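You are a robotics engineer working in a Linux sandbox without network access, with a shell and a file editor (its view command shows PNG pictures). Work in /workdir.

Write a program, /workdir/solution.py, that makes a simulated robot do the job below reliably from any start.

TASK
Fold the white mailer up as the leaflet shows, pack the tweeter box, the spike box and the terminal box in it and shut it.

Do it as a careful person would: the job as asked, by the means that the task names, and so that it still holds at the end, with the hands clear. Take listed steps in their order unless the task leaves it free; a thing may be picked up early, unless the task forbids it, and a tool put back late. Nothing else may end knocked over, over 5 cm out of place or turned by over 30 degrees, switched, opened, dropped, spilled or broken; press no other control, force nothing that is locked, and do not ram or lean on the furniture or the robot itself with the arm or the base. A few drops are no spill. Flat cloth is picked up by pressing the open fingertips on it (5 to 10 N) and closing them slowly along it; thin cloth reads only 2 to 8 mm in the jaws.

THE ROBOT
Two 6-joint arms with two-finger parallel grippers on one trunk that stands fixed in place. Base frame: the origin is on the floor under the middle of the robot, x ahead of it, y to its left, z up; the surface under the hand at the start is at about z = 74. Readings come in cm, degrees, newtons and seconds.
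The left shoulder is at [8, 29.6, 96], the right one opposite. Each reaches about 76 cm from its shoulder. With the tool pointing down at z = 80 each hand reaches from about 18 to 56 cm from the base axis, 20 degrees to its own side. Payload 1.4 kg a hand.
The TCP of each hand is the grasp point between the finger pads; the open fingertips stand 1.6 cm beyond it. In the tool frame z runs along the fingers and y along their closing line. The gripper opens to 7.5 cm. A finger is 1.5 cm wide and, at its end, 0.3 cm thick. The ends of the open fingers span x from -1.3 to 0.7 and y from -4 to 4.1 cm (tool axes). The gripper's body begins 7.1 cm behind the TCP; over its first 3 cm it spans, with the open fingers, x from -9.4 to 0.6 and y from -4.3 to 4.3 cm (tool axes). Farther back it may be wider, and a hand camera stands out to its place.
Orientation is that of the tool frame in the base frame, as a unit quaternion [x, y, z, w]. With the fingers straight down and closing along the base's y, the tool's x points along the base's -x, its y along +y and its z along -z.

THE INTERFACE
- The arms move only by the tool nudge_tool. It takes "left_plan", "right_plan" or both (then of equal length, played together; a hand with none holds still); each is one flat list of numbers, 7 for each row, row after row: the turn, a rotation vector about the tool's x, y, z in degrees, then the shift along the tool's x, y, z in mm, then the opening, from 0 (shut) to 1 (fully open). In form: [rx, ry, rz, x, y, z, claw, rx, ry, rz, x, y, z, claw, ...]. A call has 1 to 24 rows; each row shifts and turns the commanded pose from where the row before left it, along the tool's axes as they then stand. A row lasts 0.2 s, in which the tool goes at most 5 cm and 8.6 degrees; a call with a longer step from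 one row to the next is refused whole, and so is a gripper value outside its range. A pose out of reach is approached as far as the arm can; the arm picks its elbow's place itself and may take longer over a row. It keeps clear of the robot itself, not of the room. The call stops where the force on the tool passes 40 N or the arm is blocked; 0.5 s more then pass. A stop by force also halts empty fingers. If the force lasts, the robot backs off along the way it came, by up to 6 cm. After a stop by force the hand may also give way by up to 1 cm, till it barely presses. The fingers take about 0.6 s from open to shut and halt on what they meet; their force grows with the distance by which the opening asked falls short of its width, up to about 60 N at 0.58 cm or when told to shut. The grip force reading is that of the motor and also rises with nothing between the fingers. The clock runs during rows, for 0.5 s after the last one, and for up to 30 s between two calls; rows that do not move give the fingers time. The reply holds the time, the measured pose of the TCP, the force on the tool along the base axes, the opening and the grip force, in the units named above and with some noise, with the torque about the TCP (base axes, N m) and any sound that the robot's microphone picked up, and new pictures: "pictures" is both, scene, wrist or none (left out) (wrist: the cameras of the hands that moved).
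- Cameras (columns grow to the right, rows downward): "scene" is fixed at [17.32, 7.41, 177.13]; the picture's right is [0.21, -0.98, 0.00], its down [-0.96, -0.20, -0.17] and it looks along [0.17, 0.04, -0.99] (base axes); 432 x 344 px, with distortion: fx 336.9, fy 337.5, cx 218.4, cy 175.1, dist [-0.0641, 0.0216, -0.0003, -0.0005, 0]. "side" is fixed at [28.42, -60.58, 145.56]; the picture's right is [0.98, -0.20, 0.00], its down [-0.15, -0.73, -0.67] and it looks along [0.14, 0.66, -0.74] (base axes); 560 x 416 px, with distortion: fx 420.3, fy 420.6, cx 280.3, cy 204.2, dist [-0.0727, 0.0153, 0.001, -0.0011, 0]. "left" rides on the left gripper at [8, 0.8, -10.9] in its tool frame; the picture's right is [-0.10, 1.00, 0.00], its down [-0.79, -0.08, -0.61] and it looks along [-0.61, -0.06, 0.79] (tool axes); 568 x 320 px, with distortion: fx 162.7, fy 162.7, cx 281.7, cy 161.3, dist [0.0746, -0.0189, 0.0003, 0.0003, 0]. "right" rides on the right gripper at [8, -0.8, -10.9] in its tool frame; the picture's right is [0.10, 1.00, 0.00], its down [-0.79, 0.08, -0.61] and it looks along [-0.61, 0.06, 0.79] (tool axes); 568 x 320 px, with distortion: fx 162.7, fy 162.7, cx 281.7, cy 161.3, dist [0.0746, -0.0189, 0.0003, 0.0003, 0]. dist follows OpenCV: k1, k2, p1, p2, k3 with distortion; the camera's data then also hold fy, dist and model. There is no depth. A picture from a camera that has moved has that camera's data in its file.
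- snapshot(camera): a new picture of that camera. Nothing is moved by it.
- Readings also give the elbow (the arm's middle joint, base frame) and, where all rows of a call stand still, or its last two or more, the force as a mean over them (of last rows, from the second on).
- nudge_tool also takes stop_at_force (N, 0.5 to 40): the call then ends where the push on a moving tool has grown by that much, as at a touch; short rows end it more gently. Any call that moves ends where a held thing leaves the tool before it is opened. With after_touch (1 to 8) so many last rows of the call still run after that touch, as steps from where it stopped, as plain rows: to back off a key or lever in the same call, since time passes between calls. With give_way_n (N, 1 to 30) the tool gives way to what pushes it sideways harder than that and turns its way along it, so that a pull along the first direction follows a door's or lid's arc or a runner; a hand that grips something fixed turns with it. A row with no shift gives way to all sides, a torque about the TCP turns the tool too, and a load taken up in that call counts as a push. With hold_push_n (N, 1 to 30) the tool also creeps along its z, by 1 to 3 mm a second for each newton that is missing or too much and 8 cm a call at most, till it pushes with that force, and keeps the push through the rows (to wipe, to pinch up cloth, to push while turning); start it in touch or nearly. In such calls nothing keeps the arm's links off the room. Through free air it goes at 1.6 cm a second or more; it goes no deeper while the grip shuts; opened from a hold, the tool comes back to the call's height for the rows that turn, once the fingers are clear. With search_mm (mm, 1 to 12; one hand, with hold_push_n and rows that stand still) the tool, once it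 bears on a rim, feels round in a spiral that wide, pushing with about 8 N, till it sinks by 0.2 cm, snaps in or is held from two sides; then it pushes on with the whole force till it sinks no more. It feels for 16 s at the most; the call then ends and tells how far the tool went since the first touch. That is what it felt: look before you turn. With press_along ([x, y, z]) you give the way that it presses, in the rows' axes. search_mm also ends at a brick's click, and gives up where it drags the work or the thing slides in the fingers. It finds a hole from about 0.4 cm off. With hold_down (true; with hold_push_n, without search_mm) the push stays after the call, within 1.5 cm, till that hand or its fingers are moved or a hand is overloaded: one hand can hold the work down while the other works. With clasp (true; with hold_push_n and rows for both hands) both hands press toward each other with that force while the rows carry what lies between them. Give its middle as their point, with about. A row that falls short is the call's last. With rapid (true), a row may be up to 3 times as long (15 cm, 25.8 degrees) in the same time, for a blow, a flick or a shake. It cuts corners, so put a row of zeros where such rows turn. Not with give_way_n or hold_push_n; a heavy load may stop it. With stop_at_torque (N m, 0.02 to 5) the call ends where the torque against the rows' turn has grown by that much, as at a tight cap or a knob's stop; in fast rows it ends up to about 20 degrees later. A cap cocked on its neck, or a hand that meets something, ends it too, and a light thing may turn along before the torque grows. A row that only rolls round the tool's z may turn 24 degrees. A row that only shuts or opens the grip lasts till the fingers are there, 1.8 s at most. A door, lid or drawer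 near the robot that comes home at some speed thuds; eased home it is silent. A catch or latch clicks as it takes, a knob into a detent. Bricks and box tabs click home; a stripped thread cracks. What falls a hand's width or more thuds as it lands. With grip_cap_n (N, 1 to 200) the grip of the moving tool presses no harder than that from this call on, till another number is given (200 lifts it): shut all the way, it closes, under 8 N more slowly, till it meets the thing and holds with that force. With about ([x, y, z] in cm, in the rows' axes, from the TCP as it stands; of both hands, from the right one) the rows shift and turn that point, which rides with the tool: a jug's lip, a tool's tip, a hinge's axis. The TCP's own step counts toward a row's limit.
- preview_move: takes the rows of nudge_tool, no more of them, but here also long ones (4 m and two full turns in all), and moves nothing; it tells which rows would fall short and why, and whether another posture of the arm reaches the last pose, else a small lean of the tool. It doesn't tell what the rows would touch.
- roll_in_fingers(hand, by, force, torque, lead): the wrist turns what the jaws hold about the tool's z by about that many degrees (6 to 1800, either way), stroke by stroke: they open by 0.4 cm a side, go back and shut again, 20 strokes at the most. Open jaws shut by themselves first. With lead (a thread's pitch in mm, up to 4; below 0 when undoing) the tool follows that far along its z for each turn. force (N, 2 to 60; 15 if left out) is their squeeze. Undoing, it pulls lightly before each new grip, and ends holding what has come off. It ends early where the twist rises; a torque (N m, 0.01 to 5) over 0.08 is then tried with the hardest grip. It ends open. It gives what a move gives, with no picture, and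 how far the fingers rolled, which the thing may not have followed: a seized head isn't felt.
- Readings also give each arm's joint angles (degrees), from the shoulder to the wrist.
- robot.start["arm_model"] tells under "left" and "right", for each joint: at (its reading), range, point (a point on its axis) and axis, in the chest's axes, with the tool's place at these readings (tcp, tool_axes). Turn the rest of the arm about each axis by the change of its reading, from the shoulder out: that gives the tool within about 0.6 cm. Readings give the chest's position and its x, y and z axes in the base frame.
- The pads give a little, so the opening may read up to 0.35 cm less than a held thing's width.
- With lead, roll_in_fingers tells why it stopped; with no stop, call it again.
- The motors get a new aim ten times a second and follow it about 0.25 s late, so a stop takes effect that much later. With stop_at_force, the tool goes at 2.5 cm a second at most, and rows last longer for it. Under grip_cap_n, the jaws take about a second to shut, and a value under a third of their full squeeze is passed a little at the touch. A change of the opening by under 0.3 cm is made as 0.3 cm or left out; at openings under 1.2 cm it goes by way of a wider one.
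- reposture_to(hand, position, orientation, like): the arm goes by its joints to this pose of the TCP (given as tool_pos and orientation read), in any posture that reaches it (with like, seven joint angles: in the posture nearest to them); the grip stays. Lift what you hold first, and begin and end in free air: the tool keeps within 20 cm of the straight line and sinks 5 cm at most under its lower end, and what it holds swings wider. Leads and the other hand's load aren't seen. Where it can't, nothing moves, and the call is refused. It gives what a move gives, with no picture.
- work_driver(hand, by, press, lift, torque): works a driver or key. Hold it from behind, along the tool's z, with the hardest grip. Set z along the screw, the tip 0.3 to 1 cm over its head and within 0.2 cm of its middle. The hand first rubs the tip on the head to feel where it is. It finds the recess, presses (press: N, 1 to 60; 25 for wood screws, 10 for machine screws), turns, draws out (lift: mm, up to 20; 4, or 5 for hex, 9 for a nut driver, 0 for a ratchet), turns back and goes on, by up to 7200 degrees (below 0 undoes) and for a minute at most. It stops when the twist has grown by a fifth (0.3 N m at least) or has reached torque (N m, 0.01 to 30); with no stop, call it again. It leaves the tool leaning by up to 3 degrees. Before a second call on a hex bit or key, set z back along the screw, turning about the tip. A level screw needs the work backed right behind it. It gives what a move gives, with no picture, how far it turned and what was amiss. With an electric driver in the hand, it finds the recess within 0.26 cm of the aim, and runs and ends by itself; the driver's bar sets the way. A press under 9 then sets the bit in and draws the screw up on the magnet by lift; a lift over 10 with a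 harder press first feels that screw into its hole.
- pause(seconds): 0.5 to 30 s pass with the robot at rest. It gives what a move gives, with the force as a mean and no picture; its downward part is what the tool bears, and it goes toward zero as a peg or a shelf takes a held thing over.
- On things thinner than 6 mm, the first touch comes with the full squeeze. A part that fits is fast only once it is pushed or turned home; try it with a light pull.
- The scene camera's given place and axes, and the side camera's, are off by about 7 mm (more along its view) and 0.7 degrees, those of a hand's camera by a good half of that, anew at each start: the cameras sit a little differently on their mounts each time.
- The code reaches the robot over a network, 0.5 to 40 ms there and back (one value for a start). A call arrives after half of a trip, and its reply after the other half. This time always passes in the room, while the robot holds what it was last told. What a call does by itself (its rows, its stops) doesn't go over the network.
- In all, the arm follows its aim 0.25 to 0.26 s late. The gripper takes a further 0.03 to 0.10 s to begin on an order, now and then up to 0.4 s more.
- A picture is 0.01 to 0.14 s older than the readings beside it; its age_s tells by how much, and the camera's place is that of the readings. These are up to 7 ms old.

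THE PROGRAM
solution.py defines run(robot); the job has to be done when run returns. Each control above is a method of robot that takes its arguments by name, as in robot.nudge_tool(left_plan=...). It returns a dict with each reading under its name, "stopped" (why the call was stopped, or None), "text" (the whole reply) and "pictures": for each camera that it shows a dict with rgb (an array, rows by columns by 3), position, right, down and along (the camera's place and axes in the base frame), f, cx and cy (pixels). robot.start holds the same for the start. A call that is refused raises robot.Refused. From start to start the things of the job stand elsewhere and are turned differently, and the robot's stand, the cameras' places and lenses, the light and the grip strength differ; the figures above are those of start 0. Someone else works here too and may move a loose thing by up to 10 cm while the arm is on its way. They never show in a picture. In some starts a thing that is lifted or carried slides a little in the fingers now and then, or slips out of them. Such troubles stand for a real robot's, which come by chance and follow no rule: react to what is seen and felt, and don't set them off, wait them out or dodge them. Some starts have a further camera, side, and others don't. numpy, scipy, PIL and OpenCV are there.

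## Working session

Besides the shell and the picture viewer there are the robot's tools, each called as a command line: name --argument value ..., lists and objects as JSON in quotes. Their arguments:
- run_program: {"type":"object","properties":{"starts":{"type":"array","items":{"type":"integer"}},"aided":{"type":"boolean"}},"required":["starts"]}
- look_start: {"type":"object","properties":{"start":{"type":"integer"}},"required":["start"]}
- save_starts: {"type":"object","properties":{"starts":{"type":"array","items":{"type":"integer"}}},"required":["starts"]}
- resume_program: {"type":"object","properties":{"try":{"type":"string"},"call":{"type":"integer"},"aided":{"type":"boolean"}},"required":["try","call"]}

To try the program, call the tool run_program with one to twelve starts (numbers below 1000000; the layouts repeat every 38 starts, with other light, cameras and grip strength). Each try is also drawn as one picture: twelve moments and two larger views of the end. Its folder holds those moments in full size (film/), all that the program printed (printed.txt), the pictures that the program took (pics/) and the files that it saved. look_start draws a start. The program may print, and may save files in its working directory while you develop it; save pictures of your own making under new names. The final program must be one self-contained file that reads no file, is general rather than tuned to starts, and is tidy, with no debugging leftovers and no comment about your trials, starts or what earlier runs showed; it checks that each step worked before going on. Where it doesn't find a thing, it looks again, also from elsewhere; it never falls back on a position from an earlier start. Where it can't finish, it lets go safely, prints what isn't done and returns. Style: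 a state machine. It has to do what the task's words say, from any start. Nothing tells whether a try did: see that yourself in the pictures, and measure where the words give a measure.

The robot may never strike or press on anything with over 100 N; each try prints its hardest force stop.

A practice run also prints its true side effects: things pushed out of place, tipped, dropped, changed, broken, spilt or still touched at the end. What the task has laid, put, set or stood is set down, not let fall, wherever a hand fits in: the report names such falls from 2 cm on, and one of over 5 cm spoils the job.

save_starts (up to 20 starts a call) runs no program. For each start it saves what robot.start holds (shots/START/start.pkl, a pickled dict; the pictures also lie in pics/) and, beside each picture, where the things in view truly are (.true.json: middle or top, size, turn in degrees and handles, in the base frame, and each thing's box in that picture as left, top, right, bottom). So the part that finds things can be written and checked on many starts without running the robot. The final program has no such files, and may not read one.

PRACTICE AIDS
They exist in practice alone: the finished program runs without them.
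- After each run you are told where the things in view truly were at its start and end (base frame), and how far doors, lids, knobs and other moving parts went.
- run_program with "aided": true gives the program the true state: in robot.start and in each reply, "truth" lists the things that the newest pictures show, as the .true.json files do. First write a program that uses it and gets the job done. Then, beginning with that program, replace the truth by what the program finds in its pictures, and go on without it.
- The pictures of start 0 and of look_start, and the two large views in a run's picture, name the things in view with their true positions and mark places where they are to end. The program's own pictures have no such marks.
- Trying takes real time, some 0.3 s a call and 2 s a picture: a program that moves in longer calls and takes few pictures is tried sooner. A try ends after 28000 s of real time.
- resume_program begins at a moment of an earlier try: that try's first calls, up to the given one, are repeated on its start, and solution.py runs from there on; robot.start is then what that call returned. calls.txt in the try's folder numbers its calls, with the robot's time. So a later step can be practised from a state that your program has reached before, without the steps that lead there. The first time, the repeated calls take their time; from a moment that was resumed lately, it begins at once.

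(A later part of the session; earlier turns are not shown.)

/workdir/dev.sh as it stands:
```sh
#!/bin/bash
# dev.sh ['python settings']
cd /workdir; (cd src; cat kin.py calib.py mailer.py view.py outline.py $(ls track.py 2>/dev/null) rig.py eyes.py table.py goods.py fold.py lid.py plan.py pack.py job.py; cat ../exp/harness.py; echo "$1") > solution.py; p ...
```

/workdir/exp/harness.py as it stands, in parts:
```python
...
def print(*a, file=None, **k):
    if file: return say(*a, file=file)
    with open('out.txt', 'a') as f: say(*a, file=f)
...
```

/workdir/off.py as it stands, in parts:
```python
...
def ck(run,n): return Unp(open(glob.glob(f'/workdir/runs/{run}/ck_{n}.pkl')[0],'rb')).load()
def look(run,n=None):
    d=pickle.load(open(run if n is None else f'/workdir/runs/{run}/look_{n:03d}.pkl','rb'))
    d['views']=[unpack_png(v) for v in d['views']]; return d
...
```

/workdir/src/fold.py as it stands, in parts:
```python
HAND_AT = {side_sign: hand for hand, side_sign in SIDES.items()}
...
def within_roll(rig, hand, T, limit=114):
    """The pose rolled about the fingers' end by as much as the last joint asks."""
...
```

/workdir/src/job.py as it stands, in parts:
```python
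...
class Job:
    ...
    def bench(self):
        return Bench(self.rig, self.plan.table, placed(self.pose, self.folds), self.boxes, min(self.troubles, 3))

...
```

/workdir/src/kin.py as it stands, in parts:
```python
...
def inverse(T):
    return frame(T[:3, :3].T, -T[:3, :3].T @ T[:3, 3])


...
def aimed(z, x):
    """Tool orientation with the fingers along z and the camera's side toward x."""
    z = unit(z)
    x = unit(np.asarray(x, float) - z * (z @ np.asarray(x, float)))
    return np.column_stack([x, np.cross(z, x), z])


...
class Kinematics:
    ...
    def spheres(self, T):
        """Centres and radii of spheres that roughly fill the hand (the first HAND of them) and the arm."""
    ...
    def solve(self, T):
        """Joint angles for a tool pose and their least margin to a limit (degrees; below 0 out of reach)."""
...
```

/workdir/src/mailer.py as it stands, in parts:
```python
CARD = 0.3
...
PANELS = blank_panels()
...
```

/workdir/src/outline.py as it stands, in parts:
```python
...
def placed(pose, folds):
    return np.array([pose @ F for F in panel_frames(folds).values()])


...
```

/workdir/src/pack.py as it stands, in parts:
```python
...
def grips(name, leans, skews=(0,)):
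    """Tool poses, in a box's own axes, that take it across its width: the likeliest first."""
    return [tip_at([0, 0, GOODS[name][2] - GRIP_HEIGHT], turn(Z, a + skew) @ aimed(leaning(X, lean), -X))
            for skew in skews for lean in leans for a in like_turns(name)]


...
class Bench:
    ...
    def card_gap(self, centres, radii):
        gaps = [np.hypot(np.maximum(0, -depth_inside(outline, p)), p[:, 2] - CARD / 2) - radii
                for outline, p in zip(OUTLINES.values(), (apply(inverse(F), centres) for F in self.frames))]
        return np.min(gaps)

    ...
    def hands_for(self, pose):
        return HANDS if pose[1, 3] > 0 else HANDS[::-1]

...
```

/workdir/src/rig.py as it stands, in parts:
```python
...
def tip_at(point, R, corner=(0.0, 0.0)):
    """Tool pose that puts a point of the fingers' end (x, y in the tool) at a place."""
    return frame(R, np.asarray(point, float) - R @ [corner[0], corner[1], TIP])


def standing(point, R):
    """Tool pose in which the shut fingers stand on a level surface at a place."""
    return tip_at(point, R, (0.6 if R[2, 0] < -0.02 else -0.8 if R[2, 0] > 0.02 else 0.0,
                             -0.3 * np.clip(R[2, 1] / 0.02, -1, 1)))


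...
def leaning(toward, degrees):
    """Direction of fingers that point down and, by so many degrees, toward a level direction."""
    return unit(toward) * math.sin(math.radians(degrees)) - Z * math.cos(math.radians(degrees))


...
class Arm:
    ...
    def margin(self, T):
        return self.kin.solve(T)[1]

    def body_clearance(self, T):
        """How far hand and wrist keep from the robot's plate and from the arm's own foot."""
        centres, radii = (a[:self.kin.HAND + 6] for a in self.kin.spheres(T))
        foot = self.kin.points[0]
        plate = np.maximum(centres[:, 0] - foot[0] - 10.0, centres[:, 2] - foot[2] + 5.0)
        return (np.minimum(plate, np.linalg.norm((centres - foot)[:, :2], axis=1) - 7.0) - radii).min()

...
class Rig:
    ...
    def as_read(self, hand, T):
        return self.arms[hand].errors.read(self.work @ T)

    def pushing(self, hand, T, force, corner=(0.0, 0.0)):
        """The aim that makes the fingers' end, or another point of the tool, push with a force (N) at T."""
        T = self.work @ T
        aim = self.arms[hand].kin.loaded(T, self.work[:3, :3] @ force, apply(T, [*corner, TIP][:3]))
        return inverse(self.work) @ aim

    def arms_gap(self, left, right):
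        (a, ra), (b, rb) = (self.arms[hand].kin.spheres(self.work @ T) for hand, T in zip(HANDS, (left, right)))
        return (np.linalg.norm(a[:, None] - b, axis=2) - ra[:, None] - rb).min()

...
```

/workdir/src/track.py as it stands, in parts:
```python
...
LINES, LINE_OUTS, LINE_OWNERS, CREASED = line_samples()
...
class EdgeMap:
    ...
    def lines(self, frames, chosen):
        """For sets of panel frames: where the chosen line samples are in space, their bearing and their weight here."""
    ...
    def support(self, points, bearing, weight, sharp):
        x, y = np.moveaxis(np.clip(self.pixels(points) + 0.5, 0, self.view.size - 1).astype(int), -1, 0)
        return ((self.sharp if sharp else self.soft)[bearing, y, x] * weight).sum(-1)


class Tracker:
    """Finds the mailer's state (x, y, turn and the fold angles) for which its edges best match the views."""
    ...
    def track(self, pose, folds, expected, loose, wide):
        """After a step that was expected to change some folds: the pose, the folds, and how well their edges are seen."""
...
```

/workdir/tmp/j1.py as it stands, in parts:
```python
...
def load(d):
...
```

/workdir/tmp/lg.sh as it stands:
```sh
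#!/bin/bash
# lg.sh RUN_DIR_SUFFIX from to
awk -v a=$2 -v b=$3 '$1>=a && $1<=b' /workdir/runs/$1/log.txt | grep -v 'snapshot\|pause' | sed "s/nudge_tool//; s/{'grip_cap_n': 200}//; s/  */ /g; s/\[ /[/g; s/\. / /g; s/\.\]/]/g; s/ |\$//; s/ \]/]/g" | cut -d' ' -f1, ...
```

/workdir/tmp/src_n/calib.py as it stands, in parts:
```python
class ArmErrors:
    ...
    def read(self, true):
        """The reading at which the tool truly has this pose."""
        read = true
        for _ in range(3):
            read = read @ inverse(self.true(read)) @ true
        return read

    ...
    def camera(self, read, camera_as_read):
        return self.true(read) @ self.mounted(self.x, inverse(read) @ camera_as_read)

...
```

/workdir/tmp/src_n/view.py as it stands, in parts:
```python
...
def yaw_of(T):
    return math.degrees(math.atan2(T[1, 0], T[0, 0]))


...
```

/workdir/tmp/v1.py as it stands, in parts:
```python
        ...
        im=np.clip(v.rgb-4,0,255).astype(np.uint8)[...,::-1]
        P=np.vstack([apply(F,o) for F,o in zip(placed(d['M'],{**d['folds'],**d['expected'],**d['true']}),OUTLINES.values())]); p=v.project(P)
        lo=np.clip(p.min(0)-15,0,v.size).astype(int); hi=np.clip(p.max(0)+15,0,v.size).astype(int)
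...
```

```bash
cd /workdir && tmp/lg.sh 091_start2 462 476 | cut -c1-150; tmp/lg.sh 091_start4 116 128 | cut -c1-150; cat > tmp/c3.py <<'P'
exec(open('/workdir/off.py').read())
for run,n,name in (('091_start2',462,'terminal box'),('091_start2',484,'terminal box'),('091_start2',102,'tweeter box'),('091_start4',116,'terminal box'),('091_start4',147,'terminal box')):
    job=ck(run,n); rig=job.rig; rig.work=np.eye(4); b=job.bench(); P=job.boxes[name]; hand=b.hands_for(P)[0]; arm=rig.arms[hand]
    print(run,n,P[:2,3],round(yaw_of(P)),arm.kin.points[0])
    for G in grips(name,(24,12,0)):
        T=arm.errors.read(P@G); print('   %.0f %.1f'%(arm.margin(T),arm.body_clearance(T)),arm.kin.solve(T)[0].round(),end='')
    print()
P
python3 tmp/c3.py
```

```text
464 r [24.6 -35.7 79.7] z [-7 -22] aim [24.4 -35.9 79.6] F [1 -0 0] g 7.5 | 
469 r [23.1 -35.5 76.8] z [-8 -22] aim [22.4 -35.5 75.2] F [-1 -0 0] g 7.5 | 
470 r [23.1 -35.5 76.8] z [-8 -22] aim [22.4 -35.5 75.2] F [0 -0 1] g 7.5 | 
471 r [23.1 -35.5 76.8] z [-8 -22] aim [22.4 -35.5 74.6] F [-0 -1 1] g 7.5 | 
472 r [23.1 -35.5 76.8] z [-8 -22] aim [22.4 -35.5 74.6] F [-0 0 0] g 7.5 | 
473 {'grip_cap_n': 25} r [23 -35.5 76.7] z [-8 -22] aim [23.1 -35.5 76.8] F [-0 -0 0] g 0.0 | 
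474 r [22.9 -35.5 80.1] z [-8 -22] aim [23.1 -35.5 80.3] F [-0 -0 -1] g 7.5 | 
475 r [22.7 -35.4 91.9] z [-9 -23] aim [22.9 -35.5 92.1] F [-0 -0 -1] g 7.5 | 
476 l [35.3 29 93.4] z [10 -0] aim [35.3 29 93.4] F [-0 -1 -1] g 0.0 | r [35.4 -29 93.7] z [10 -0] aim [35.3 -29 93.4] F [-0 0 -0] g 0.0 | 
117 l [22.5 -17.7 79.9] z [4 -24] aim [22.5 -17.6 79.6] F [0 -0 0] g 7.5 | 
122 l [22.5 -17.5 79.3] z [4 -23] aim [22.5 -17.7 75.2] F [-0 1 0] g 7.5 | 
123 l [22.5 -17.5 79.3] z [4 -23] aim [22.5 -17.7 75.2] F [-1 1 0] g 7.5 | 
124 l [22.5 -17.5 79.3] z [4 -23] aim [22.5 -17.7 75.2] F [-0 0 1] g 7.5 | 
125 l [22.5 -17.6 79.3] z [4 -23] aim [22.5 -17.6 76.8] F [0 1 -1] g 7.5 | 
126 l [22.5 -17.6 79.3] z [4 -23] aim [22.5 -17.6 76.8] F [0 0 -1] g 7.5 | 
127 {'grip_cap_n': 25} l [22.6 -17.8 79.3] z [5 -23] aim [22.5 -17.6 79.3] F [0 0 1] g 0.0 | 
128 l [22.6 -17.3 82.2] z [4 -23] aim [22.5 -17.6 82.8] F [-0 1 -1] g 7.5 | 
091_start2 462 [ 22.5  -35.35] 70 [  6.01 -30.    91.94]
   18 0.3 [ -29.    8.  155.   21.   67. -100.]   14 1.7 [ -7.   9. 154.  22. 114. 104.]   18 1.0 [-17.   5. 157.  17.  78. -87.]   19 1.0 [-20.   6. 156.  17. 102.  90.]   20 1.9 [ -4.   8. 155.  16.  90. -74.]   19 0.2 [-32.   8. 156.  16.  91.  78.]
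091_start2 484 [ 22.5  -35.35] 70 [  6.01 -30.    91.94]
   18 0.3 [ -29.    8.  155.   21.   67. -100.]   14 1.7 [ -7.   9. 154.  22. 114. 104.]   18 1.0 [-17.   5. 157.  17.  78. -87.]   19 1.0 [-20.   6. 156.  17. 102.  90.]   20 1.9 [ -4.   8. 155.  16.  90. -74.]   19 0.2 [-32.   8. 156.  16.  91.  78.]
091_start2 102 [19.3  24.77] -60 [ 6.01 30.   91.94]
   1 -4.3 [ 11. -14. 174.   2.  71. -49.]   4 -5.7 [ 34. -11. 171.   6. 111.  59.]   -30 -2.0 [ 29.  10. 153.  36. 102. 148.]   -25 -2.3 [  12.    8.  154.   34.   74. -143.]   9 -3.5 [ 23.  -5. 166.   8.  82. -39.]   10 -3.4 [ 20.  -5. 165.   9.  99.  47.]   -20 -2.9 [ 20.  -2. 162.  26.  97. 138.]   -12 -4.1 [  23.   -2.  163.   24.   80. -130.]   19 -1.8 [ 31.   6. 156.  15.  89. -32.]   17 -1.6 [ 10.   5. 158.  15.  90.  37.]   -6 -3.8 [  7. -10. 171.  17.  90. 124.]   4 -5.3 [  39.   -8.  169.   16.   89. -114.]
091_start4 116 [ 22.5  -17.57] -56 [  6.01 -29.98  91.9 ]
   16 -3.7 [ 48.  12. 148.  23. 115. 102.]   19 0.7 [ 29.  11. 150.  19.  68. -99.]   24 -2.5 [ 37.  10. 151.  18. 104.  90.]   24 -0.6 [ 40.   9. 151.  16.  80. -87.]   24 -1.2 [ 26.  11. 151.  16.  92.  78.]   26 -1.8 [ 51.  12. 149.  16.  92. -77.]
091_start4 147 [ 22.5  -17.57] -56 [  6.01 -29.98  91.9 ]
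   16 -3.7 [ 48.  12. 148.  23. 115. 102.]   19 0.7 [ 29.  11. 150.  19.  68. -99.]   24 -2.5 [ 37.  10. 151.  18. 104.  90.]   24 -0.6 [ 40.   9. 151.  16.  80. -87.]   24 -1.2 [ 26.  11. 151.  16.  92.  78.]   26 -1.8 [ 51.  12. 149.  16.  92. -77.]
```

```bash
cd /workdir && ./dev.sh "RESUME=('091_start4',116)
def MAIN(job):
    rig=job.rig; rig.work=np.eye(4); name='terminal box'; b=job.bench(); st=job.next_state(); print(st[0],st[2][0]); hand,grip,put=st[2]
    T=job.boxes[name]@grip; c=rig.call
    def call(control,**a):
        r=c(control,**a)
        if control=='preview_move' or 'reach' in r['text']: print(control, [l for l in r['text'].split('\n') if not re.match(r'(time_s|chest|(left|right)_)',l)])
        return r
    rig.call=call
    print(rig.arms[hand].body_clearance(rig.as_read(hand,T)), rig.reachable(hand,[*way_down(rig,hand,T),shifted(T,z=-0.5)]))
    rig.travel({hand:way_down(rig,hand,T)},JAWS)
    print(rig.reachable(hand,[shifted(T,z=-0.5)]))
    T2=job.sight_box(hand,name)@grip; print(gap(T,T2))
    print(rig.reachable(hand,[shifted(T2,z=-0.5)]))
    rig.move({hand:[shifted(T2,z=.6)]},step=1.5)
    print(rig.tip(hand),rig.arms[hand].joints)
    rig.move({hand:[shifted(T2,z=5)]},step=1.5)
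    rig.move({hand:[0,0,0]},step=1.5)
    print(rig.reachable(hand,[shifted(T2,z=-0.5)]))
"
```

```text
(no output)
```

resume_program --try "091_start4" --call 116 --aided true

```text
start 4: the program ran to its end; ended at 128 s after 32 calls; force stops 0; side effects: none; picture: runs/094_start4/film.png
truly, at the start (base frame, cm): white mailer middle [30.3, 17.3, 74.1], turned -65.0 degrees; tweeter box middle [23.2, 47.1, 74.9], turned 83.0 degrees; white mailer inside top [30.7, 17.5, 74.3], turned -65.0 degrees; spike box middle [35.1, -18.5, 74.8], turned -5.0 degrees; terminal box middle [23.1, -18.0, 74.8], turned 125.0 degrees; white mailer left outer wall middle [24.5, 30.0, 74.1], turned to -0.0 degrees (shut 90.0, open 0.0); white mailer left back ear middle [33.6, 32.7, 74.1], turned to 0.0 degrees (shut 90.0, open 0.0); white mailer back wall middle [39.0, 21.3, 74.1], turned to -0.0 degrees (shut 90.0, open 0.0); white mailer right front ear middle [27.1, 1.9, 74.1], turned to -0.0 degrees (shut 90.0, open 0.0); white mailer left wall top middle [22.8, 33.7, 74.1], turned to 0.0 degrees (shut 90.0, open 0.0); white mailer right outer wall middle [36.2, 4.6, 74.1], turned to -0.0 degrees (shut 90.0, open 0.0); white mailer left front ear middle [16.5, 24.9, 74.1], turned to -0.0 degrees (shut 90.0, open 0.0); white mailer front wall middle [21.7, 13.3, 74.1], turned to -0.0 degrees (shut 90.0, open 0.0); white mailer right wall top middle [37.8, 1.0, 74.1], turned to 0.0 degrees (shut 90.0, open 0.0); white mailer left inner wall middle [21.2, 37.2, 74.1], turned to 0.0 degrees (shut 90.0, open 0.0); white mailer right inner wall middle [39.5, -2.6, 74.1], turned to 0.0 degrees (shut 90.0, open 0.0)
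truly, at the end (base frame, cm): white mailer middle [30.3, 17.3, 74.1], turned -65.0 degrees; tweeter box middle [23.2, 47.1, 74.9], turned 83.0 degrees; white mailer inside top [30.7, 17.5, 74.3], turned -65.0 degrees; spike box middle [60.8, -30.3, 74.8], turned 0.0 degrees; terminal box middle [23.1, -18.0, 74.8], turned 125.0 degrees; white mailer right front ear middle [27.1, 1.9, 74.1], turned to -0.0 degrees (shut 90.0, open 0.0); white mailer right inner wall middle [39.5, -2.6, 74.1], turned to 0.0 degrees (shut 90.0, open 0.0); white mailer right wall top middle [37.8, 1.0, 74.1], turned to 0.0 degrees (shut 90.0, open 0.0); red plug middle [38.8, -45.6, 74.7], turned -90.0 degrees; white mailer right outer wall middle [36.2, 4.6, 74.1], turned to -0.0 degrees (shut 90.0, open 0.0); red plug middle [38.8, -50.4, 74.7], turned -90.0 degrees; red lead middle [26.4, -48.0, 74.3]; white mailer front wall middle [21.7, 13.3, 74.1], turned to -0.0 degrees (shut 90.0, open 0.0); test amplifier middle [53.5, -50.5, 77.7], turned -90.0 degrees; white mailer right back ear middle [44.2, 9.8, 74.1], turned to 0.0 degrees (shut 90.0, open 0.0); white mailer back wall middle [39.0, 21.3, 74.1], turned to -0.0 degrees (shut 90.0, open 0.0)
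truly, parts that move: white mailer left outer wall turns from 90 (shut) to 0 (open) degrees: -0 at the start, -0 to -0 on the way, -0 at the end; white mailer left back ear turns from 90 (shut) to 0 (open) degrees: 0 at the start, 0 to 0 on the way, 0 at the end; white mailer back wall turns from 90 (shut) to 0 (open) degrees: -0 at the start, -0 to -0 on the way, -0 at the end; white mailer right front ear turns from 90 (shut) to 0 (open) degrees: -0 at the start, -0 to -0 on the way, -0 at the end; white mailer left wall top turns from 90 (shut) to 0 (open) degrees: 0 at the start, 0 to 0 on the way, 0 at the end; white mailer right outer wall turns from 90 (shut) to 0 (open) degrees: -0 at the start, -0 to -0 on the way, -0 at the end; white mailer left front ear turns from 90 (shut) to 0 (open) degrees: -0 at the start, -0 to -0 on the way, -0 at the end; white mailer front wall turns from 90 (shut) to 0 (open) degrees: -0 at the start, -0 to -0 on the way, -0 at the end
DONE
```

```bash
cd /workdir && cat runs/094*/out.txt
```

```text
park left
preview_move ['every row is in reach']
1.6923844399122854 True
preview_move ["left hand would fall short: row 1, 2 (row 1: the arm would meet the robot's body; short by 3.0 cm and 1.0 degrees; no clear posture reaches the last pose from here; it does with the tool turned by [-3.0, 13.0, -6.0] degrees about the base axes)"]
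False
(np.float64(0.08749895276980614), 1.333333333332435)
preview_move ["left hand would fall short: row 1, 2 (row 1: the arm would meet the robot's body; short by 3.0 cm and 1.0 degrees; no clear posture reaches the last pose from here; it does with the tool turned by [-4.0, 13.0, -6.0] degrees about the base axes)"]
False
  >>143 left out of reach, : row 1 (row 1: the arm would meet the robot's body; short by 1.5 cm and 1.0 degrees)
nudge_tool ["left hand out of reach, approached as far as the arm can: row 1 (row 1: the arm would meet the robot's body; short by 1.5 cm and 1.0 degrees)", "left joints allow a turn about the tool's z of: [0.0, -120.0]"]
  >>144 left out of reach, : row 1 (row 1: the arm would meet the robot's body; short by 3.8 cm and 1.0 degrees)
nudge_tool ["left hand out of reach, approached as far as the arm can: row 1 (row 1: the arm would meet the robot's body; short by 3.8 cm and 1.0 degrees)", "left joints allow a turn about the tool's z of: [0.0, -120.0]"]
  >>145 left out of reach, : row 1 (row 1: the arm would meet the robot's body; short by 2.5 cm and 1.0 degrees)
nudge_tool ["left hand out of reach, approached as far as the arm can: row 1 (row 1: the arm would meet the robot's body; short by 2.5 cm and 1.0 degrees)", "left joints allow a turn about the tool's z of: [0.0, -120.0]"]
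[ 22.56 -17.62  79.78] [69.5, 45.9, 0.0, 78.0, 31.7, 85.4, -5.9]
  >>146 left out of reach, : row 1 (row 1: the arm would meet the robot's body; short by 0.5 cm and 2.0 degrees)
nudge_tool ["left hand out of reach, approached as far as the arm can: row 1 (row 1: the arm would meet the robot's body; short by 0.5 cm and 2.0 degrees)", "left joints allow a turn about the tool's z of: [0.0, -120.0]"]
preview_move ['every row is in reach']
True
DONE
t=128 real 15
```

```bash
cd /workdir && cat > tmp/c4.py <<'P'
exec(open('/workdir/off.py').read())
names=list(PANELS); chosen=(LINE_OWNERS==names.index('tuck'))&CREASED
for f in sorted(glob.glob('runs/09*/look_*.pkl')):
    d=pickle.load(open(f,'rb'))
    if d['state']!='shut': continue
    d=look(f); V=[v for v in d['views'] if v.camera!='side']; t=Tracker(V)
    pose,folds,q=t.track(d['pose'],d['folds'],d['expected'],d['loose'],False)
    print(f[5:16],'true',d['true'].get('lid'),'seen %.0f %.0f q%.2f'%(folds['lid'],folds['tuck'],q),{k:round(v) for k,v in folds.items() if k in('front','back')},(inverse(d['M'])@pose)[:2,3])
    A=np.arange(70,94,1.5)
    for m in t.maps:
        fr=np.array([placed(pose,{**folds,'back':90,'lid':a,'tuck':179-a}) for a in A]); P,b,w=m.lines(fr,chosen); w=np.ones_like(w)
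        print('  ',m.view.camera[0],(m.support(P,b,w,True)/w.sum(1)*100).round().astype(int))
print(A)
P
python3 tmp/c4.py
```

```text
Traceback (most recent call last):
  File "/workdir/tmp/c4.py", line 7, in <module>
    pose,folds,q=t.track(d['pose'],d['folds'],d['expected'],d['loose'],False)
                                              ~^^^^^^^^^^^^
KeyError: 'expected'
```

```bash
cd /workdir && sed -i "s#runs/09\*/look#runs/091*/look#" tmp/c4.py && python3 tmp/c4.py
```

```text
091_start2/ true 91.4 seen 88 88 q0.37 {'front': 91, 'back': 91} [ 0.17 -0.14]
   s [-20 -20 -19 -18 -15  -8  -1  11  22  33  38  46  49  55  58  58]
   l [ -3  -3  -1  -2  -8 -10 -13 -14 -15 -16 -15  -2  24  46  56  50]
   r [ -5  -4  -6  -7  -6  -7 -10 -12 -12 -14 -16  -9  14  44  60  51]
091_start23 true 91.3 seen 87 86 q0.38 {'front': 92, 'back': 91} [-0.  -0.1]
   s [-20 -20 -19 -17 -14  -6   3  17  28  38  45  51  56  57  57  56]
   l [ -7  -7  -7  -7  -6  -8  -9 -11 -12 -14 -15 -14   0  37  57  44]
   r [ -7  -8  -9  -9  -9 -11 -14 -14 -16 -17 -11  10  41  56  46  22]
091_start3/ true 91.3 seen 91 86 q0.40 {'front': 91, 'back': 91} [-0.17  0.04]
   s [-20 -20 -16 -13  -8   8  21  28  37  41  45  49  55  58  58  58]
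   l [ -3  -4  -6  -6  -6  -8 -11 -11 -13 -14 -15 -16  -9  13  41  57]
   r [ -5  -5  -7  -3  -5  -8 -10 -12 -13 -15 -15 -14   2  33  54  54]
091_start4/ true 81.8 seen 87 87 q0.36 {'front': 89, 'back': 92} [-0.07 -0.02]
   s [-20 -20 -20 -17 -10   6  28  47  56  59  58  51  41  33  25  18]
   l [ -7  -7 -10 -13 -15 -17 -10  19  47  44  20  -5  -5  10  21  22]
   r [ -9 -10 -11 -14 -14 -15 -13  18  51  35  -4 -16  -6  14  27  27]
091_start5/ true 91.4 seen 86 90 q0.40 {'front': 90, 'back': 92} [ 0.   -0.08]
   s [-20 -20 -19 -17 -12  -5   9  27  37  46  52  55  57  59  60  60]
   l [ -5  -4  -3  -6  -7  -8 -11 -11 -13 -14 -16 -16 -11   7  37  57]
   r [ -3  -5  -5  -6  -6  -8 -10 -13 -14 -14 -13  -1  29  52  53  36]
091_start6/ true 91.3 seen 87 88 q0.36 {'front': 92, 'back': 91} [ 0.12 -0.05]
   s [-20 -19 -17 -13  -3   8  22  34  43  52  54  56  56  53  50  46]
   l [ -5  -3  -5  -7  -8 -11 -11 -12 -14 -17 -18 -17  -6  13  40  54]
   r [ -2  -5  -5  -6  -6 -10 -12 -14 -14 -15  -3  29  50  49  25   5]
[70.  71.5 73.  74.5 76.  77.5 79.  80.5 82.  83.5 85.  86.5 88.  89.5 91.  92.5]
```

```bash
cd /workdir && ./dev.sh "RESUME=('091_start4',116)
def MAIN(job):
    rig=job.rig; rig.work=np.eye(4); h='right'
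    T=standing([55,-12,74],aimed(leaning(X,35),-X))
    for F in (12,25):
      for step in (0.6,0.8,1.0,1.3,1.7,2.5):
        rig.travel({h:shifted(T,z=3)},0); rig.move({h:shifted(T,z=-.2)},step=1)
        A=rig.pushing(h,T,-F*Z); rows=rig.rows(h,[A,A,A],step,7)
        print(F,step,len(rows),'%.1f %.0f'%gap(A,T),rig.send({h:rows},{}))
        lift_off(rig,h,3)
"
```

```text
(no output)
```

resume_program --try "091_start4" --call 116 --aided true

```text
start 4: the program ran to its end; ended at 209 s after 53 calls; force stops 0; side effects: none; picture: runs/095_start4/film.png
truly, at the start (base frame, cm): white mailer middle [30.3, 17.3, 74.1], turned -65.0 degrees; tweeter box middle [23.2, 47.1, 74.9], turned 83.0 degrees; white mailer inside top [30.7, 17.5, 74.3], turned -65.0 degrees; spike box middle [35.1, -18.5, 74.8], turned -5.0 degrees; terminal box middle [23.1, -18.0, 74.8], turned 125.0 degrees; white mailer left outer wall middle [24.5, 30.0, 74.1], turned to -0.0 degrees (shut 90.0, open 0.0); white mailer left back ear middle [33.6, 32.7, 74.1], turned to 0.0 degrees (shut 90.0, open 0.0); white mailer back wall middle [39.0, 21.3, 74.1], turned to -0.0 degrees (shut 90.0, open 0.0); white mailer right front ear middle [27.1, 1.9, 74.1], turned to -0.0 degrees (shut 90.0, open 0.0); white mailer left wall top middle [22.8, 33.7, 74.1], turned to 0.0 degrees (shut 90.0, open 0.0); white mailer right outer wall middle [36.2, 4.6, 74.1], turned to -0.0 degrees (shut 90.0, open 0.0); white mailer left front ear middle [16.5, 24.9, 74.1], turned to -0.0 degrees (shut 90.0, open 0.0); white mailer front wall middle [21.7, 13.3, 74.1], turned to -0.0 degrees (shut 90.0, open 0.0); white mailer right wall top middle [37.8, 1.0, 74.1], turned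 to 0.0 degrees (shut 90.0, open 0.0); white mailer left inner wall middle [21.2, 37.2, 74.1], turned to 0.0 degrees (shut 90.0, open 0.0); white mailer right inner wall middle [39.5, -2.6, 74.1], turned to 0.0 degrees (shut 90.0, open 0.0)
truly, at the end (base frame, cm): white mailer middle [30.3, 17.3, 74.1], turned -65.0 degrees; tweeter box middle [23.2, 47.1, 74.9], turned 83.0 degrees; white mailer inside top [30.7, 17.5, 74.3], turned -65.0 degrees; spike box middle [60.8, -30.3, 74.8], turned 0.0 degrees; terminal box middle [23.1, -18.0, 74.8], turned 125.0 degrees; white mailer right inner wall middle [39.5, -2.6, 74.1], turned to 0.0 degrees (shut 90.0, open 0.0); white mailer left back ear middle [33.6, 32.7, 74.1], turned to 0.0 degrees (shut 90.0, open 0.0); white mailer right wall top middle [37.8, 1.0, 74.1], turned to 0.0 degrees (shut 90.0, open 0.0); white mailer back wall middle [39.0, 21.3, 74.1], turned to -0.0 degrees (shut 90.0, open 0.0); white mailer left lid wing middle [42.5, 36.1, 74.1], turned to 0.0 degrees (shut 90.0, open 0.0); white mailer left outer wall middle [24.5, 30.0, 74.1], turned to -0.0 degrees (shut 90.0, open 0.0); white mailer lid middle [47.5, 25.3, 74.1], turned to -0.0 degrees (shut 90.0, open 0.0); white mailer left wall top middle [22.8, 33.7, 74.1], turned to 0.0 degrees (shut 90.0, open 0.0); white mailer right back ear middle [44.2, 9.8, 74.1], turned to 0.0 degrees (shut 90.0, open 0.0); white mailer right outer wall middle [36.2, 4.6, 74.1], turned to -0.0 degrees (shut 90.0, open 0.0); white mailer left inner wall middle [21.2, 37.2, 74.1], turned to 0.0 degrees (shut 90.0, open 0.0)
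truly, parts that move: white mailer left outer wall turns from 90 (shut) to 0 (open) degrees: -0 at the start, -0 to -0 on the way, -0 at the end; white mailer left back ear turns from 90 (shut) to 0 (open) degrees: 0 at the start, 0 to 0 on the way, 0 at the end; white mailer back wall turns from 90 (shut) to 0 (open) degrees: -0 at the start, -0 to -0 on the way, -0 at the end; white mailer right front ear turns from 90 (shut) to 0 (open) degrees: -0 at the start, -0 to -0 on the way, -0 at the end; white mailer left wall top turns from 90 (shut) to 0 (open) degrees: 0 at the start, 0 to 0 on the way, 0 at the end; white mailer right outer wall turns from 90 (shut) to 0 (open) degrees: -0 at the start, -0 to -0 on the way, -0 at the end; white mailer left front ear turns from 90 (shut) to 0 (open) degrees: -0 at the start, -0 to -0 on the way, -0 at the end; white mailer front wall turns from 90 (shut) to 0 (open) degrees: -0 at the start, -0 to -0 on the way, -0 at the end
DONE
```

```bash
cd /workdir && cat runs/095*/out.txt
```

```text
12 0.6 17 8.7 14 ([], 17)
12 0.8 13 8.7 14 ([], 13)
12 1.0 11 8.7 14 ([], 11)
12 1.3 9 8.7 14 ([], 9)
12 1.7 8 8.7 14 ([], 8)
12 2.5 6 8.7 14 ([], 6)
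  >>143 row 24 (right): the arm was blocked (hand on something outside)
25 0.6 32 17.6 29 ('stopped in row 24 (right hand): the arm was blocked (hand on something outside)', 23)
  >>148 row 24 (right): the arm was blocked (hand on something outside)
25 0.8 25 17.6 29 ('stopped in row 24 (right hand): the arm was blocked (hand on something outside)', 23)
  >>153 row 20 (right): the arm was blocked (hand on something outside)
25 1.0 20 17.6 29 ('stopped in row 20 (right hand): the arm was blocked (hand on something outside)', 19)
  >>158 row 16 (right): the arm was blocked (hand on something outside)
25 1.3 16 17.6 29 ('stopped in row 16 (right hand): the arm was blocked (hand on something outside)', 15)
  >>163 row 13 (right): the arm was blocked (hand on something outside)
25 1.7 13 17.6 29 ('stopped in row 13 (right hand): the arm was blocked (hand on something outside)', 12)
  >>168 row 10 (right): the arm was blocked (hand on something outside)
25 2.5 10 17.6 29 ('stopped in row 10 (right hand): the arm was blocked (hand on something outside)', 9)
DONE
t=209 real 64
```

```bash
cd /workdir && ./dev.sh "RESUME=('091_start33',138)
def MAIN(job):
    rig=job.rig; rig.work=np.eye(4); ways=squeezing(job.bench(), job.plan.drags(job.pose)); h='left'; A=rig.arms[h]
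    way,forces=ways[h]; rig.travel({h:[shifted(way[0], z=8), shifted(way[0], z=3.5)]},0)
    aims=[shifted(rig.pushing(h, T, force + 2.5 * drag - 4 * Z), *0.15 * force - 0.3 * Z) for T, force, drag in zip(way, forces, headings(way))]
    rows=rig.rows(h,aims[:2],1,7); rows+=rig.rows(h,aims[1],1,7)[-1:]*3
    for k in range(0,len(rows),2):
        why=rig.send({h:rows[k:k+2]},{}); q=A.kin.solve(rows[k:k+2][-1][0])[0]
        print(k,rig.tip(h).round(1),rig.force(h).round(),(q-np.array(A.joints)[A.kin.USED]).round(1),'%.1f %.0f'%gap(rows[k:k+2][-1][0],A.reading),why)
    print(A.joints)
"
```

```text
(no output)
```

resume_program --try "091_start33" --call 138 --aided true

```text
start 33: the program ran to its end; ended at 161 s after 11 calls; force stops 0; side effects: none; picture: runs/096_start33/film.png
truly, at the start (base frame, cm): white mailer middle [40.4, 7.0, 74.1], turned -111.0 degrees; tweeter box middle [27.8, 41.0, 74.9], turned -69.0 degrees; white mailer inside top [40.7, 6.9, 74.3], turned -111.0 degrees; spike box middle [35.9, -23.0, 74.8], turned -70.0 degrees; terminal box middle [44.6, -21.6, 74.8], turned -100.0 degrees; white mailer right wall top middle [33.9, -9.8, 74.1], turned to 0.0 degrees (shut 90.0, open 0.0); white mailer right inner wall middle [32.5, -13.5, 74.1], turned to 0.0 degrees (shut 90.0, open 0.0); white mailer right outer wall middle [35.4, -6.1, 74.1], turned to -0.0 degrees (shut 90.0, open 0.0); white mailer right front ear middle [27.1, -1.4, 74.1], turned to -0.0 degrees (shut 90.0, open 0.0); white mailer right back ear middle [44.6, -8.2, 74.1], turned to 0.0 degrees (shut 90.0, open 0.0); white mailer front wall middle [31.5, 10.4, 74.1], turned to -0.0 degrees (shut 90.0, open 0.0); white mailer left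 front ear middle [36.1, 22.2, 74.1], turned to -0.0 degrees (shut 90.0, open 0.0); white mailer back wall middle [49.3, 3.6, 74.1], turned to -0.0 degrees (shut 90.0, open 0.0); white mailer right lid wing middle [53.8, -10.9, 74.1], turned to 0.0 degrees (shut 90.0, open 0.0); white mailer left outer wall middle [45.4, 20.1, 74.1], turned to -0.0 degrees (shut 90.0, open 0.0); white mailer left wall top middle [46.8, 23.8, 74.1], turned to 0.0 degrees (shut 90.0, open 0.0)
truly, at the end (base frame, cm): white mailer middle [40.4, 7.0, 74.1], turned -111.0 degrees; tweeter box middle [27.8, 41.0, 74.9], turned -69.0 degrees; white mailer inside top [40.7, 6.9, 74.3], turned -111.0 degrees; spike box middle [60.3, -32.8, 74.8], turned -3.0 degrees; terminal box middle [32.4, -35.1, 74.8], turned 168.0 degrees; white mailer left lid wing middle [62.3, 11.4, 74.1], turned to 0.0 degrees (shut 90.0, open 0.0); white mailer tuck flap middle [66.5, -3.0, 74.1], turned to -0.0 degrees (shut 90.0, open 0.0); white mailer lid middle [58.1, 0.2, 74.1], turned to -0.0 degrees (shut 90.0, open 0.0); white mailer left back ear middle [53.7, 15.4, 74.1], turned to 0.0 degrees (shut 90.0, open 0.0); white mailer back wall middle [49.3, 3.6, 74.1], turned to -0.0 degrees (shut 90.0, open 0.0); mailer leaflet middle [83.1, 9.7, 87.3], turned -88.0 degrees; white mailer right lid wing middle [53.8, -10.9, 74.1], turned to 0.0 degrees (shut 90.0, open 0.0); white mailer left outer wall middle [45.4, 20.1, 74.1], turned to -0.0 degrees (shut 90.0, open 0.0); white mailer left wall top middle [46.8, 23.8, 74.1], turned to 0.0 degrees (shut 90.0, open 0.0); white mailer right inner wall middle [32.5, -13.5, 74.1], turned to 0.0 degrees (shut 90.0, open 0.0); white mailer right back ear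 middle [44.6, -8.2, 74.1], turned to 0.0 degrees (shut 90.0, open 0.0)
truly, parts that move: white mailer right wall top turns from 90 (shut) to 0 (open) degrees: 0 at the start, 0 to 0 on the way, 0 at the end; white mailer right inner wall turns from 90 (shut) to 0 (open) degrees: 0 at the start, 0 to 0 on the way, 0 at the end; white mailer right outer wall turns from 90 (shut) to 0 (open) degrees: -0 at the start, -0 to -0 on the way, -0 at the end; white mailer right front ear turns from 90 (shut) to 0 (open) degrees: -0 at the start, -0 to -0 on the way, -0 at the end; white mailer right back ear turns from 90 (shut) to 0 (open) degrees: 0 at the start, 0 to 0 on the way, 0 at the end; white mailer front wall turns from 90 (shut) to 0 (open) degrees: -0 at the start, -0 to -0 on the way, -0 at the end; white mailer left front ear turns from 90 (shut) to 0 (open) degrees: -0 at the start, -0 to -0 on the way, -0 at the end; white mailer back wall turns from 90 (shut) to 0 (open) degrees: -0 at the start, -0 to -0 on the way, -0 at the end
DONE
```

```bash
cd /workdir && cat runs/096*/out.txt
```

```text
0 [68.8  7.1 76.4] [-2.  1.  0.] [-0.   0.2  0.   0.1  0.1  0. ] 0.3 0 ([], 2)
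2 [68.4  7.2 74.9] [ 1. -0.  0.] [-0.1  0.3  0.1  0.2  0.1 -0.1] 0.5 1 ([], 2)
4 [68.1  7.3 74.2] [-3.  0.  6.] [-0.1  1.2  0.2 -0.  -0.  -0. ] 1.5 1 ([], 2)
6 [68.1  7.3 74.1] [-8.  3.  6.] [-0.2  2.5  0.8 -0.6 -0.8  0.1] 3.3 3 ([], 2)
8 [68.   7.3 74.1] [-5.  2.  8.] [ 0.   2.9  0.9  1.3 -2.   0.4] 4.7 5 ([], 2)
10 [68.   7.1 74.1] [3. 1. 4.] [ 0.9  2.1  2.1  4.  -2.9  1.1] 5.9 9 ([], 2)
12 [67.5  6.8 74.1] [6. 2. 3.] [ 1.8  1.9  2.4  6.3 -3.4  1.5] 7.2 11 ([], 2)
14 [66.6  6.2 74. ] [4. 3. 6.] [ 2.1  2.1  2.5  7.2 -4.1  1.8] 8.0 13 ([], 2)
16 [66.2  5.9 74.1] [6. 3. 5.] [ 2.3  2.1  2.9  7.4 -4.5  2.1] 8.6 14 ([], 2)
18 [66.2  5.9 74.1] [5. 3. 4.] [ 2.3  2.1  2.9  7.4 -4.5  2.1] 8.6 14 ([], 2)
[25.2, 71.0, 0.0, 56.7, 9.5, 94.2, -49.2]
DONE
t=161 real 13
```

```bash
cd /workdir && ./dev.sh "RESUME=('091_start33',138)
def MAIN(job):
    rig=job.rig; rig.work=np.eye(4); h='left'; A=rig.arms[h]
    for x,y,lean,Fs in ((36,33,38,range(22,40,3)),(55,30,35,range(12,26,2)),(68,25,44,range(6,20,2)),(50,33,5,range(15,38,4))):
      T=standing([x,y,74],aimed(leaning(X,lean),-X)); rig.travel({h:shifted(T,z=3)},0); rig.move({h:shifted(T,z=-.2)},step=1)
      for F in Fs:
        G=rig.pushing(h,T,-F*Z); rows=rig.rows(h,[G],1,7); why=rig.send({h:rows},{}); q=A.kin.solve(rows[-1][0])[0]
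        if why[0]: print(F,'%.1f %.0f'%gap(G,T),why[0][-40:]); break
        print(F,rig.force(h).round(),(q-np.array(A.joints)[A.kin.USED]).round(1),'%.1f %.0f'%gap(rows[-1][0],A.reading),(rows[-1][0]-A.reading)[:3,3].round(1))
      lift_off(rig,h,8)
"
```

```text
(no output)
```

resume_program --try "091_start33" --call 138 --aided true

```text
start 33: the program ran to its end; ended at 188 s after 32 calls; force stops 0; side effects: none; picture: runs/097_start33/film.png
truly, at the start (base frame, cm): white mailer middle [40.4, 7.0, 74.1], turned -111.0 degrees; tweeter box middle [27.8, 41.0, 74.9], turned -69.0 degrees; white mailer inside top [40.7, 6.9, 74.3], turned -111.0 degrees; spike box middle [35.9, -23.0, 74.8], turned -70.0 degrees; terminal box middle [44.6, -21.6, 74.8], turned -100.0 degrees; white mailer right wall top middle [33.9, -9.8, 74.1], turned to 0.0 degrees (shut 90.0, open 0.0); white mailer right inner wall middle [32.5, -13.5, 74.1], turned to 0.0 degrees (shut 90.0, open 0.0); white mailer right outer wall middle [35.4, -6.1, 74.1], turned to -0.0 degrees (shut 90.0, open 0.0); white mailer right front ear middle [27.1, -1.4, 74.1], turned to -0.0 degrees (shut 90.0, open 0.0); white mailer right back ear middle [44.6, -8.2, 74.1], turned to 0.0 degrees (shut 90.0, open 0.0); white mailer front wall middle [31.5, 10.4, 74.1], turned to -0.0 degrees (shut 90.0, open 0.0); white mailer left front ear middle [36.1, 22.2, 74.1], turned to -0.0 degrees (shut 90.0, open 0.0); white mailer back wall middle [49.3, 3.6, 74.1], turned to -0.0 degrees (shut 90.0, open 0.0); white mailer right lid wing middle [53.8, -10.9, 74.1], turned to 0.0 degrees (shut 90.0, open 0.0); white mailer left outer wall middle [45.4, 20.1, 74.1],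 turned to -0.0 degrees (shut 90.0, open 0.0); white mailer left wall top middle [46.8, 23.8, 74.1], turned to 0.0 degrees (shut 90.0, open 0.0)
truly, at the end (base frame, cm): white mailer middle [40.4, 7.0, 74.1], turned -111.0 degrees; tweeter box middle [27.8, 41.0, 74.9], turned -69.0 degrees; white mailer inside top [40.7, 6.9, 74.3], turned -111.0 degrees; spike box middle [60.3, -32.8, 74.8], turned -3.0 degrees; terminal box middle [32.4, -35.1, 74.8], turned 168.0 degrees; white mailer left inner wall middle [48.2, 27.5, 74.1], turned to 0.0 degrees (shut 90.0, open 0.0); white mailer left wall top middle [46.8, 23.8, 74.1], turned to 0.0 degrees (shut 90.0, open 0.0); white mailer left outer wall middle [45.4, 20.1, 74.1], turned to -0.0 degrees (shut 90.0, open 0.0); white mailer left front ear middle [36.1, 22.2, 74.1], turned to -0.0 degrees (shut 90.0, open 0.0); white mailer left back ear middle [53.7, 15.4, 74.1], turned to 0.0 degrees (shut 90.0, open 0.0); white mailer right inner wall middle [32.5, -13.5, 74.1], turned to 0.0 degrees (shut 90.0, open 0.0); white mailer left lid wing middle [62.3, 11.4, 74.1], turned to 0.0 degrees (shut 90.0, open 0.0); white mailer right wall top middle [33.9, -9.8, 74.1], turned to 0.0 degrees (shut 90.0, open 0.0); white mailer front wall middle [31.5, 10.4, 74.1], turned to -0.0 degrees (shut 90.0, open 0.0); white mailer right back ear middle [44.6, -8.2, 74.1], turned to 0.0 degrees (shut 90.0, open 0.0); white mailer back wall middle [49.3, 3.6, 74.1], turned to -0.0 degrees (shut 90.0, open 0.0)
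truly, parts that move: white mailer right wall top turns from 90 (shut) to 0 (open) degrees: 0 at the start, 0 to 0 on the way, 0 at the end; white mailer right inner wall turns from 90 (shut) to 0 (open) degrees: 0 at the start, 0 to 0 on the way, 0 at the end; white mailer right outer wall turns from 90 (shut) to 0 (open) degrees: -0 at the start, -0 to -0 on the way, -0 at the end; white mailer right front ear turns from 90 (shut) to 0 (open) degrees: -0 at the start, -0 to -0 on the way, -0 at the end; white mailer right back ear turns from 90 (shut) to 0 (open) degrees: 0 at the start, 0 to 0 on the way, 0 at the end; white mailer front wall turns from 90 (shut) to 0 (open) degrees: -0 at the start, -0 to -0 on the way, -0 at the end; white mailer left front ear turns from 90 (shut) to 0 (open) degrees: -0 at the start, -0 to -0 on the way, -0 at the end; white mailer back wall turns from 90 (shut) to 0 (open) degrees: -0 at the start, -0 to -0 on the way, -0 at the end
DONE
```

```bash
cd /workdir && cat runs/097*/out.txt
```

```text
  >>141 left out of reach, : row 6 (row 6: the arm would meet the robot's body; short by 1.0 cm and 2.0 degrees)
22 11.3 22 the way is out of reach
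12 [-2.  1. 14.] [-0.1  4.2  2.3  7.  -0.1  0. ] 8.0 13 [-6.3  0.  -5. ]
14 [-1.  1. 16.] [-0.1  5.   2.6  8.2 -0.1  0. ] 9.3 16 [-7.4  0.  -5.7]
16 [-1. -0. 18.] [-0.2  5.6  3.1  9.1 -0.3  0. ] 10.6 18 [-8.5  0.1 -6.3]
18 [-1.  0. 20.] [-0.1  6.2  3.7 10.  -0.2 -0. ] 11.8 20 [-9.6  0.  -6.8]
20 [-2.  0. 23.] [-0.2  6.9  3.9 11.2 -0.2 -0. ] 12.9 22 [-10.6   0.   -7.3]
  >>151 row 2 (left): the arm was blocked (hand on something outside)
22 15.1 26  was blocked (hand on something outside)
6 [1. 0. 9.] [-0.1  3.   0.9  5.  -0.2 -0. ] 5.8 9 [-3.6  0.4 -4.5]
8 [-0.  1. 12.] [-0.   4.   0.6  7.5 -0.3  0.1] 7.7 12 [-4.9  0.5 -5.9]
10 [-1.  0. 13.] [ 0.1  4.8  1.5  8.6 -0.3  0. ] 9.5 15 [-6.3  0.5 -7.1]
  >>159 row 2 (left): the arm was blocked (hand on something outside)
12 12.0 18  was blocked (hand on something outside)
15 [ 0.  0. 16.] [ 0.2  4.8  2.  -1.   0.3  0.1] 5.0 6 [-2.7 -0.2 -4.2]
19 [ 2.  0. 21.] [ 0.2  5.9  2.9 -1.6  0.3  0. ] 6.3 7 [-3.5 -0.3 -5.3]
23 [ 0.  0. 24.] [ 0.2  7.1  3.4 -1.9  0.2  0.1] 7.6 9 [-4.3 -0.3 -6.2]
27 [ 0. -1. 27.] [ 0.1  8.3  3.8 -2.3  0.2  0.1] 8.8 10 [-5.  -0.4 -7.2]
31 [ 1. -0. 30.] [ 0.2  9.   4.4 -2.6  0.3  0.1] 9.6 11 [-5.7 -0.5 -7.7]
  >>169 row 2 (left): the arm was blocked (hand on something outside)
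35 12.0 13  was blocked (hand on something outside)
DONE
t=188 real 30
```

```bash
cd /workdir && cat > tmp/c5.py <<'P'
exec(open('/workdir/off.py').read())
job=ck('091_start5',276); rig=job.rig
for s in (1,-1):
  hand=HAND_AT[s]
  for lean in (20,30):
    for x in (-5.5,-3,-1,1):
        H=standing([s*x,-0.5,CARD],aimed(leaning(s*X,lean),-s*X)); g=[]
        for e in (-1,1):
            for px,py,l in ((7.5,5.4,45),(8.8,5.7,44),(10.7,4.2,43)):
                T=within_roll(rig,hand,tip_at([s*px,e*py,2.3],aimed(leaning(-s*X,l),Z))); g.append(rig.arms_gap(*((H,T) if s>0 else (T,H))))
        b=job.bench(); A=rig.arms[HAND_AT[-s]]; c,r=A.kin.spheres(rig.work@H)
        print(s,lean,x,np.round(g,1),'card %.1f margin %.0f'%(b.card_gap(c[2:],r[2:]),A.margin(rig.as_read(HAND_AT[-s],H))), (rig.pushing(HAND_AT[-s],H,-26*Z+3*s*X)-H)[:3,3].round(1))
P
python3 tmp/c5.py
```

```text
1 20 -5.5 [ 9.   9.9 11.2  8.2  9.2 10.7] card 1.4 margin 60 [-3.5 -5.6 -6. ]
1 20 -3 [6.8 7.8 9.  5.6 6.6 8.1] card 1.4 margin 58 [-3.9 -5.6 -6.5]
1 20 -1 [5.3 6.2 7.2 3.6 4.6 6. ] card 1.4 margin 52 [-4.2 -5.6 -6.9]
1 20 1 [3.9 4.7 5.6 1.7 2.7 4. ] card 1.4 margin 46 [-4.5 -5.6 -7.4]
1 30 -5.5 [10.5 11.5 12.8 10.7 11.7 13. ] card 1.3 margin 62 [-4.8 -6.6 -6.2]
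1 30 -3 [ 8.2  9.2 10.5  8.5  9.5 10.6] card 1.3 margin 62 [-5.3 -6.7 -6.7]
1 30 -1 [6.5 7.5 8.7 6.8 7.8 8.8] card 1.3 margin 63 [-5.7 -6.8 -7.1]
1 30 1 [4.9 5.8 6.9 5.  6.  7.1] card 1.3 margin 60 [-6.2 -6.8 -7.6]
-1 20 -5.5 [ 9.   9.9 11.2  8.3  9.4 10.9] card 1.4 margin 64 [ 3.2 -5.7 -5.9]
-1 20 -3 [6.8 7.8 9.  5.7 6.8 8.2] card 1.4 margin 63 [ 3.6 -5.7 -6.4]
-1 20 -1 [5.3 6.2 7.2 3.7 4.7 6.1] card 1.4 margin 59 [ 3.9 -5.7 -6.7]
-1 20 1 [3.9 4.7 5.6 1.8 2.8 4.1] card 1.4 margin 53 [ 4.2 -5.7 -7.2]
-1 30 -5.5 [10.5 11.5 12.8 10.7 11.7 13. ] card 1.3 margin 61 [ 4.5 -6.6 -6.1]
-1 30 -3 [ 8.2  9.2 10.5  8.5  9.5 10.6] card 1.3 margin 62 [ 5.  -6.7 -6.6]
-1 30 -1 [6.5 7.5 8.7 6.8 7.8 8.8] card 1.3 margin 63 [ 5.4 -6.8 -6.9]
-1 30 1 [4.9 5.8 6.9 5.1 6.1 7.1] card 1.3 margin 63 [ 5.8 -6.9 -7.4]
```

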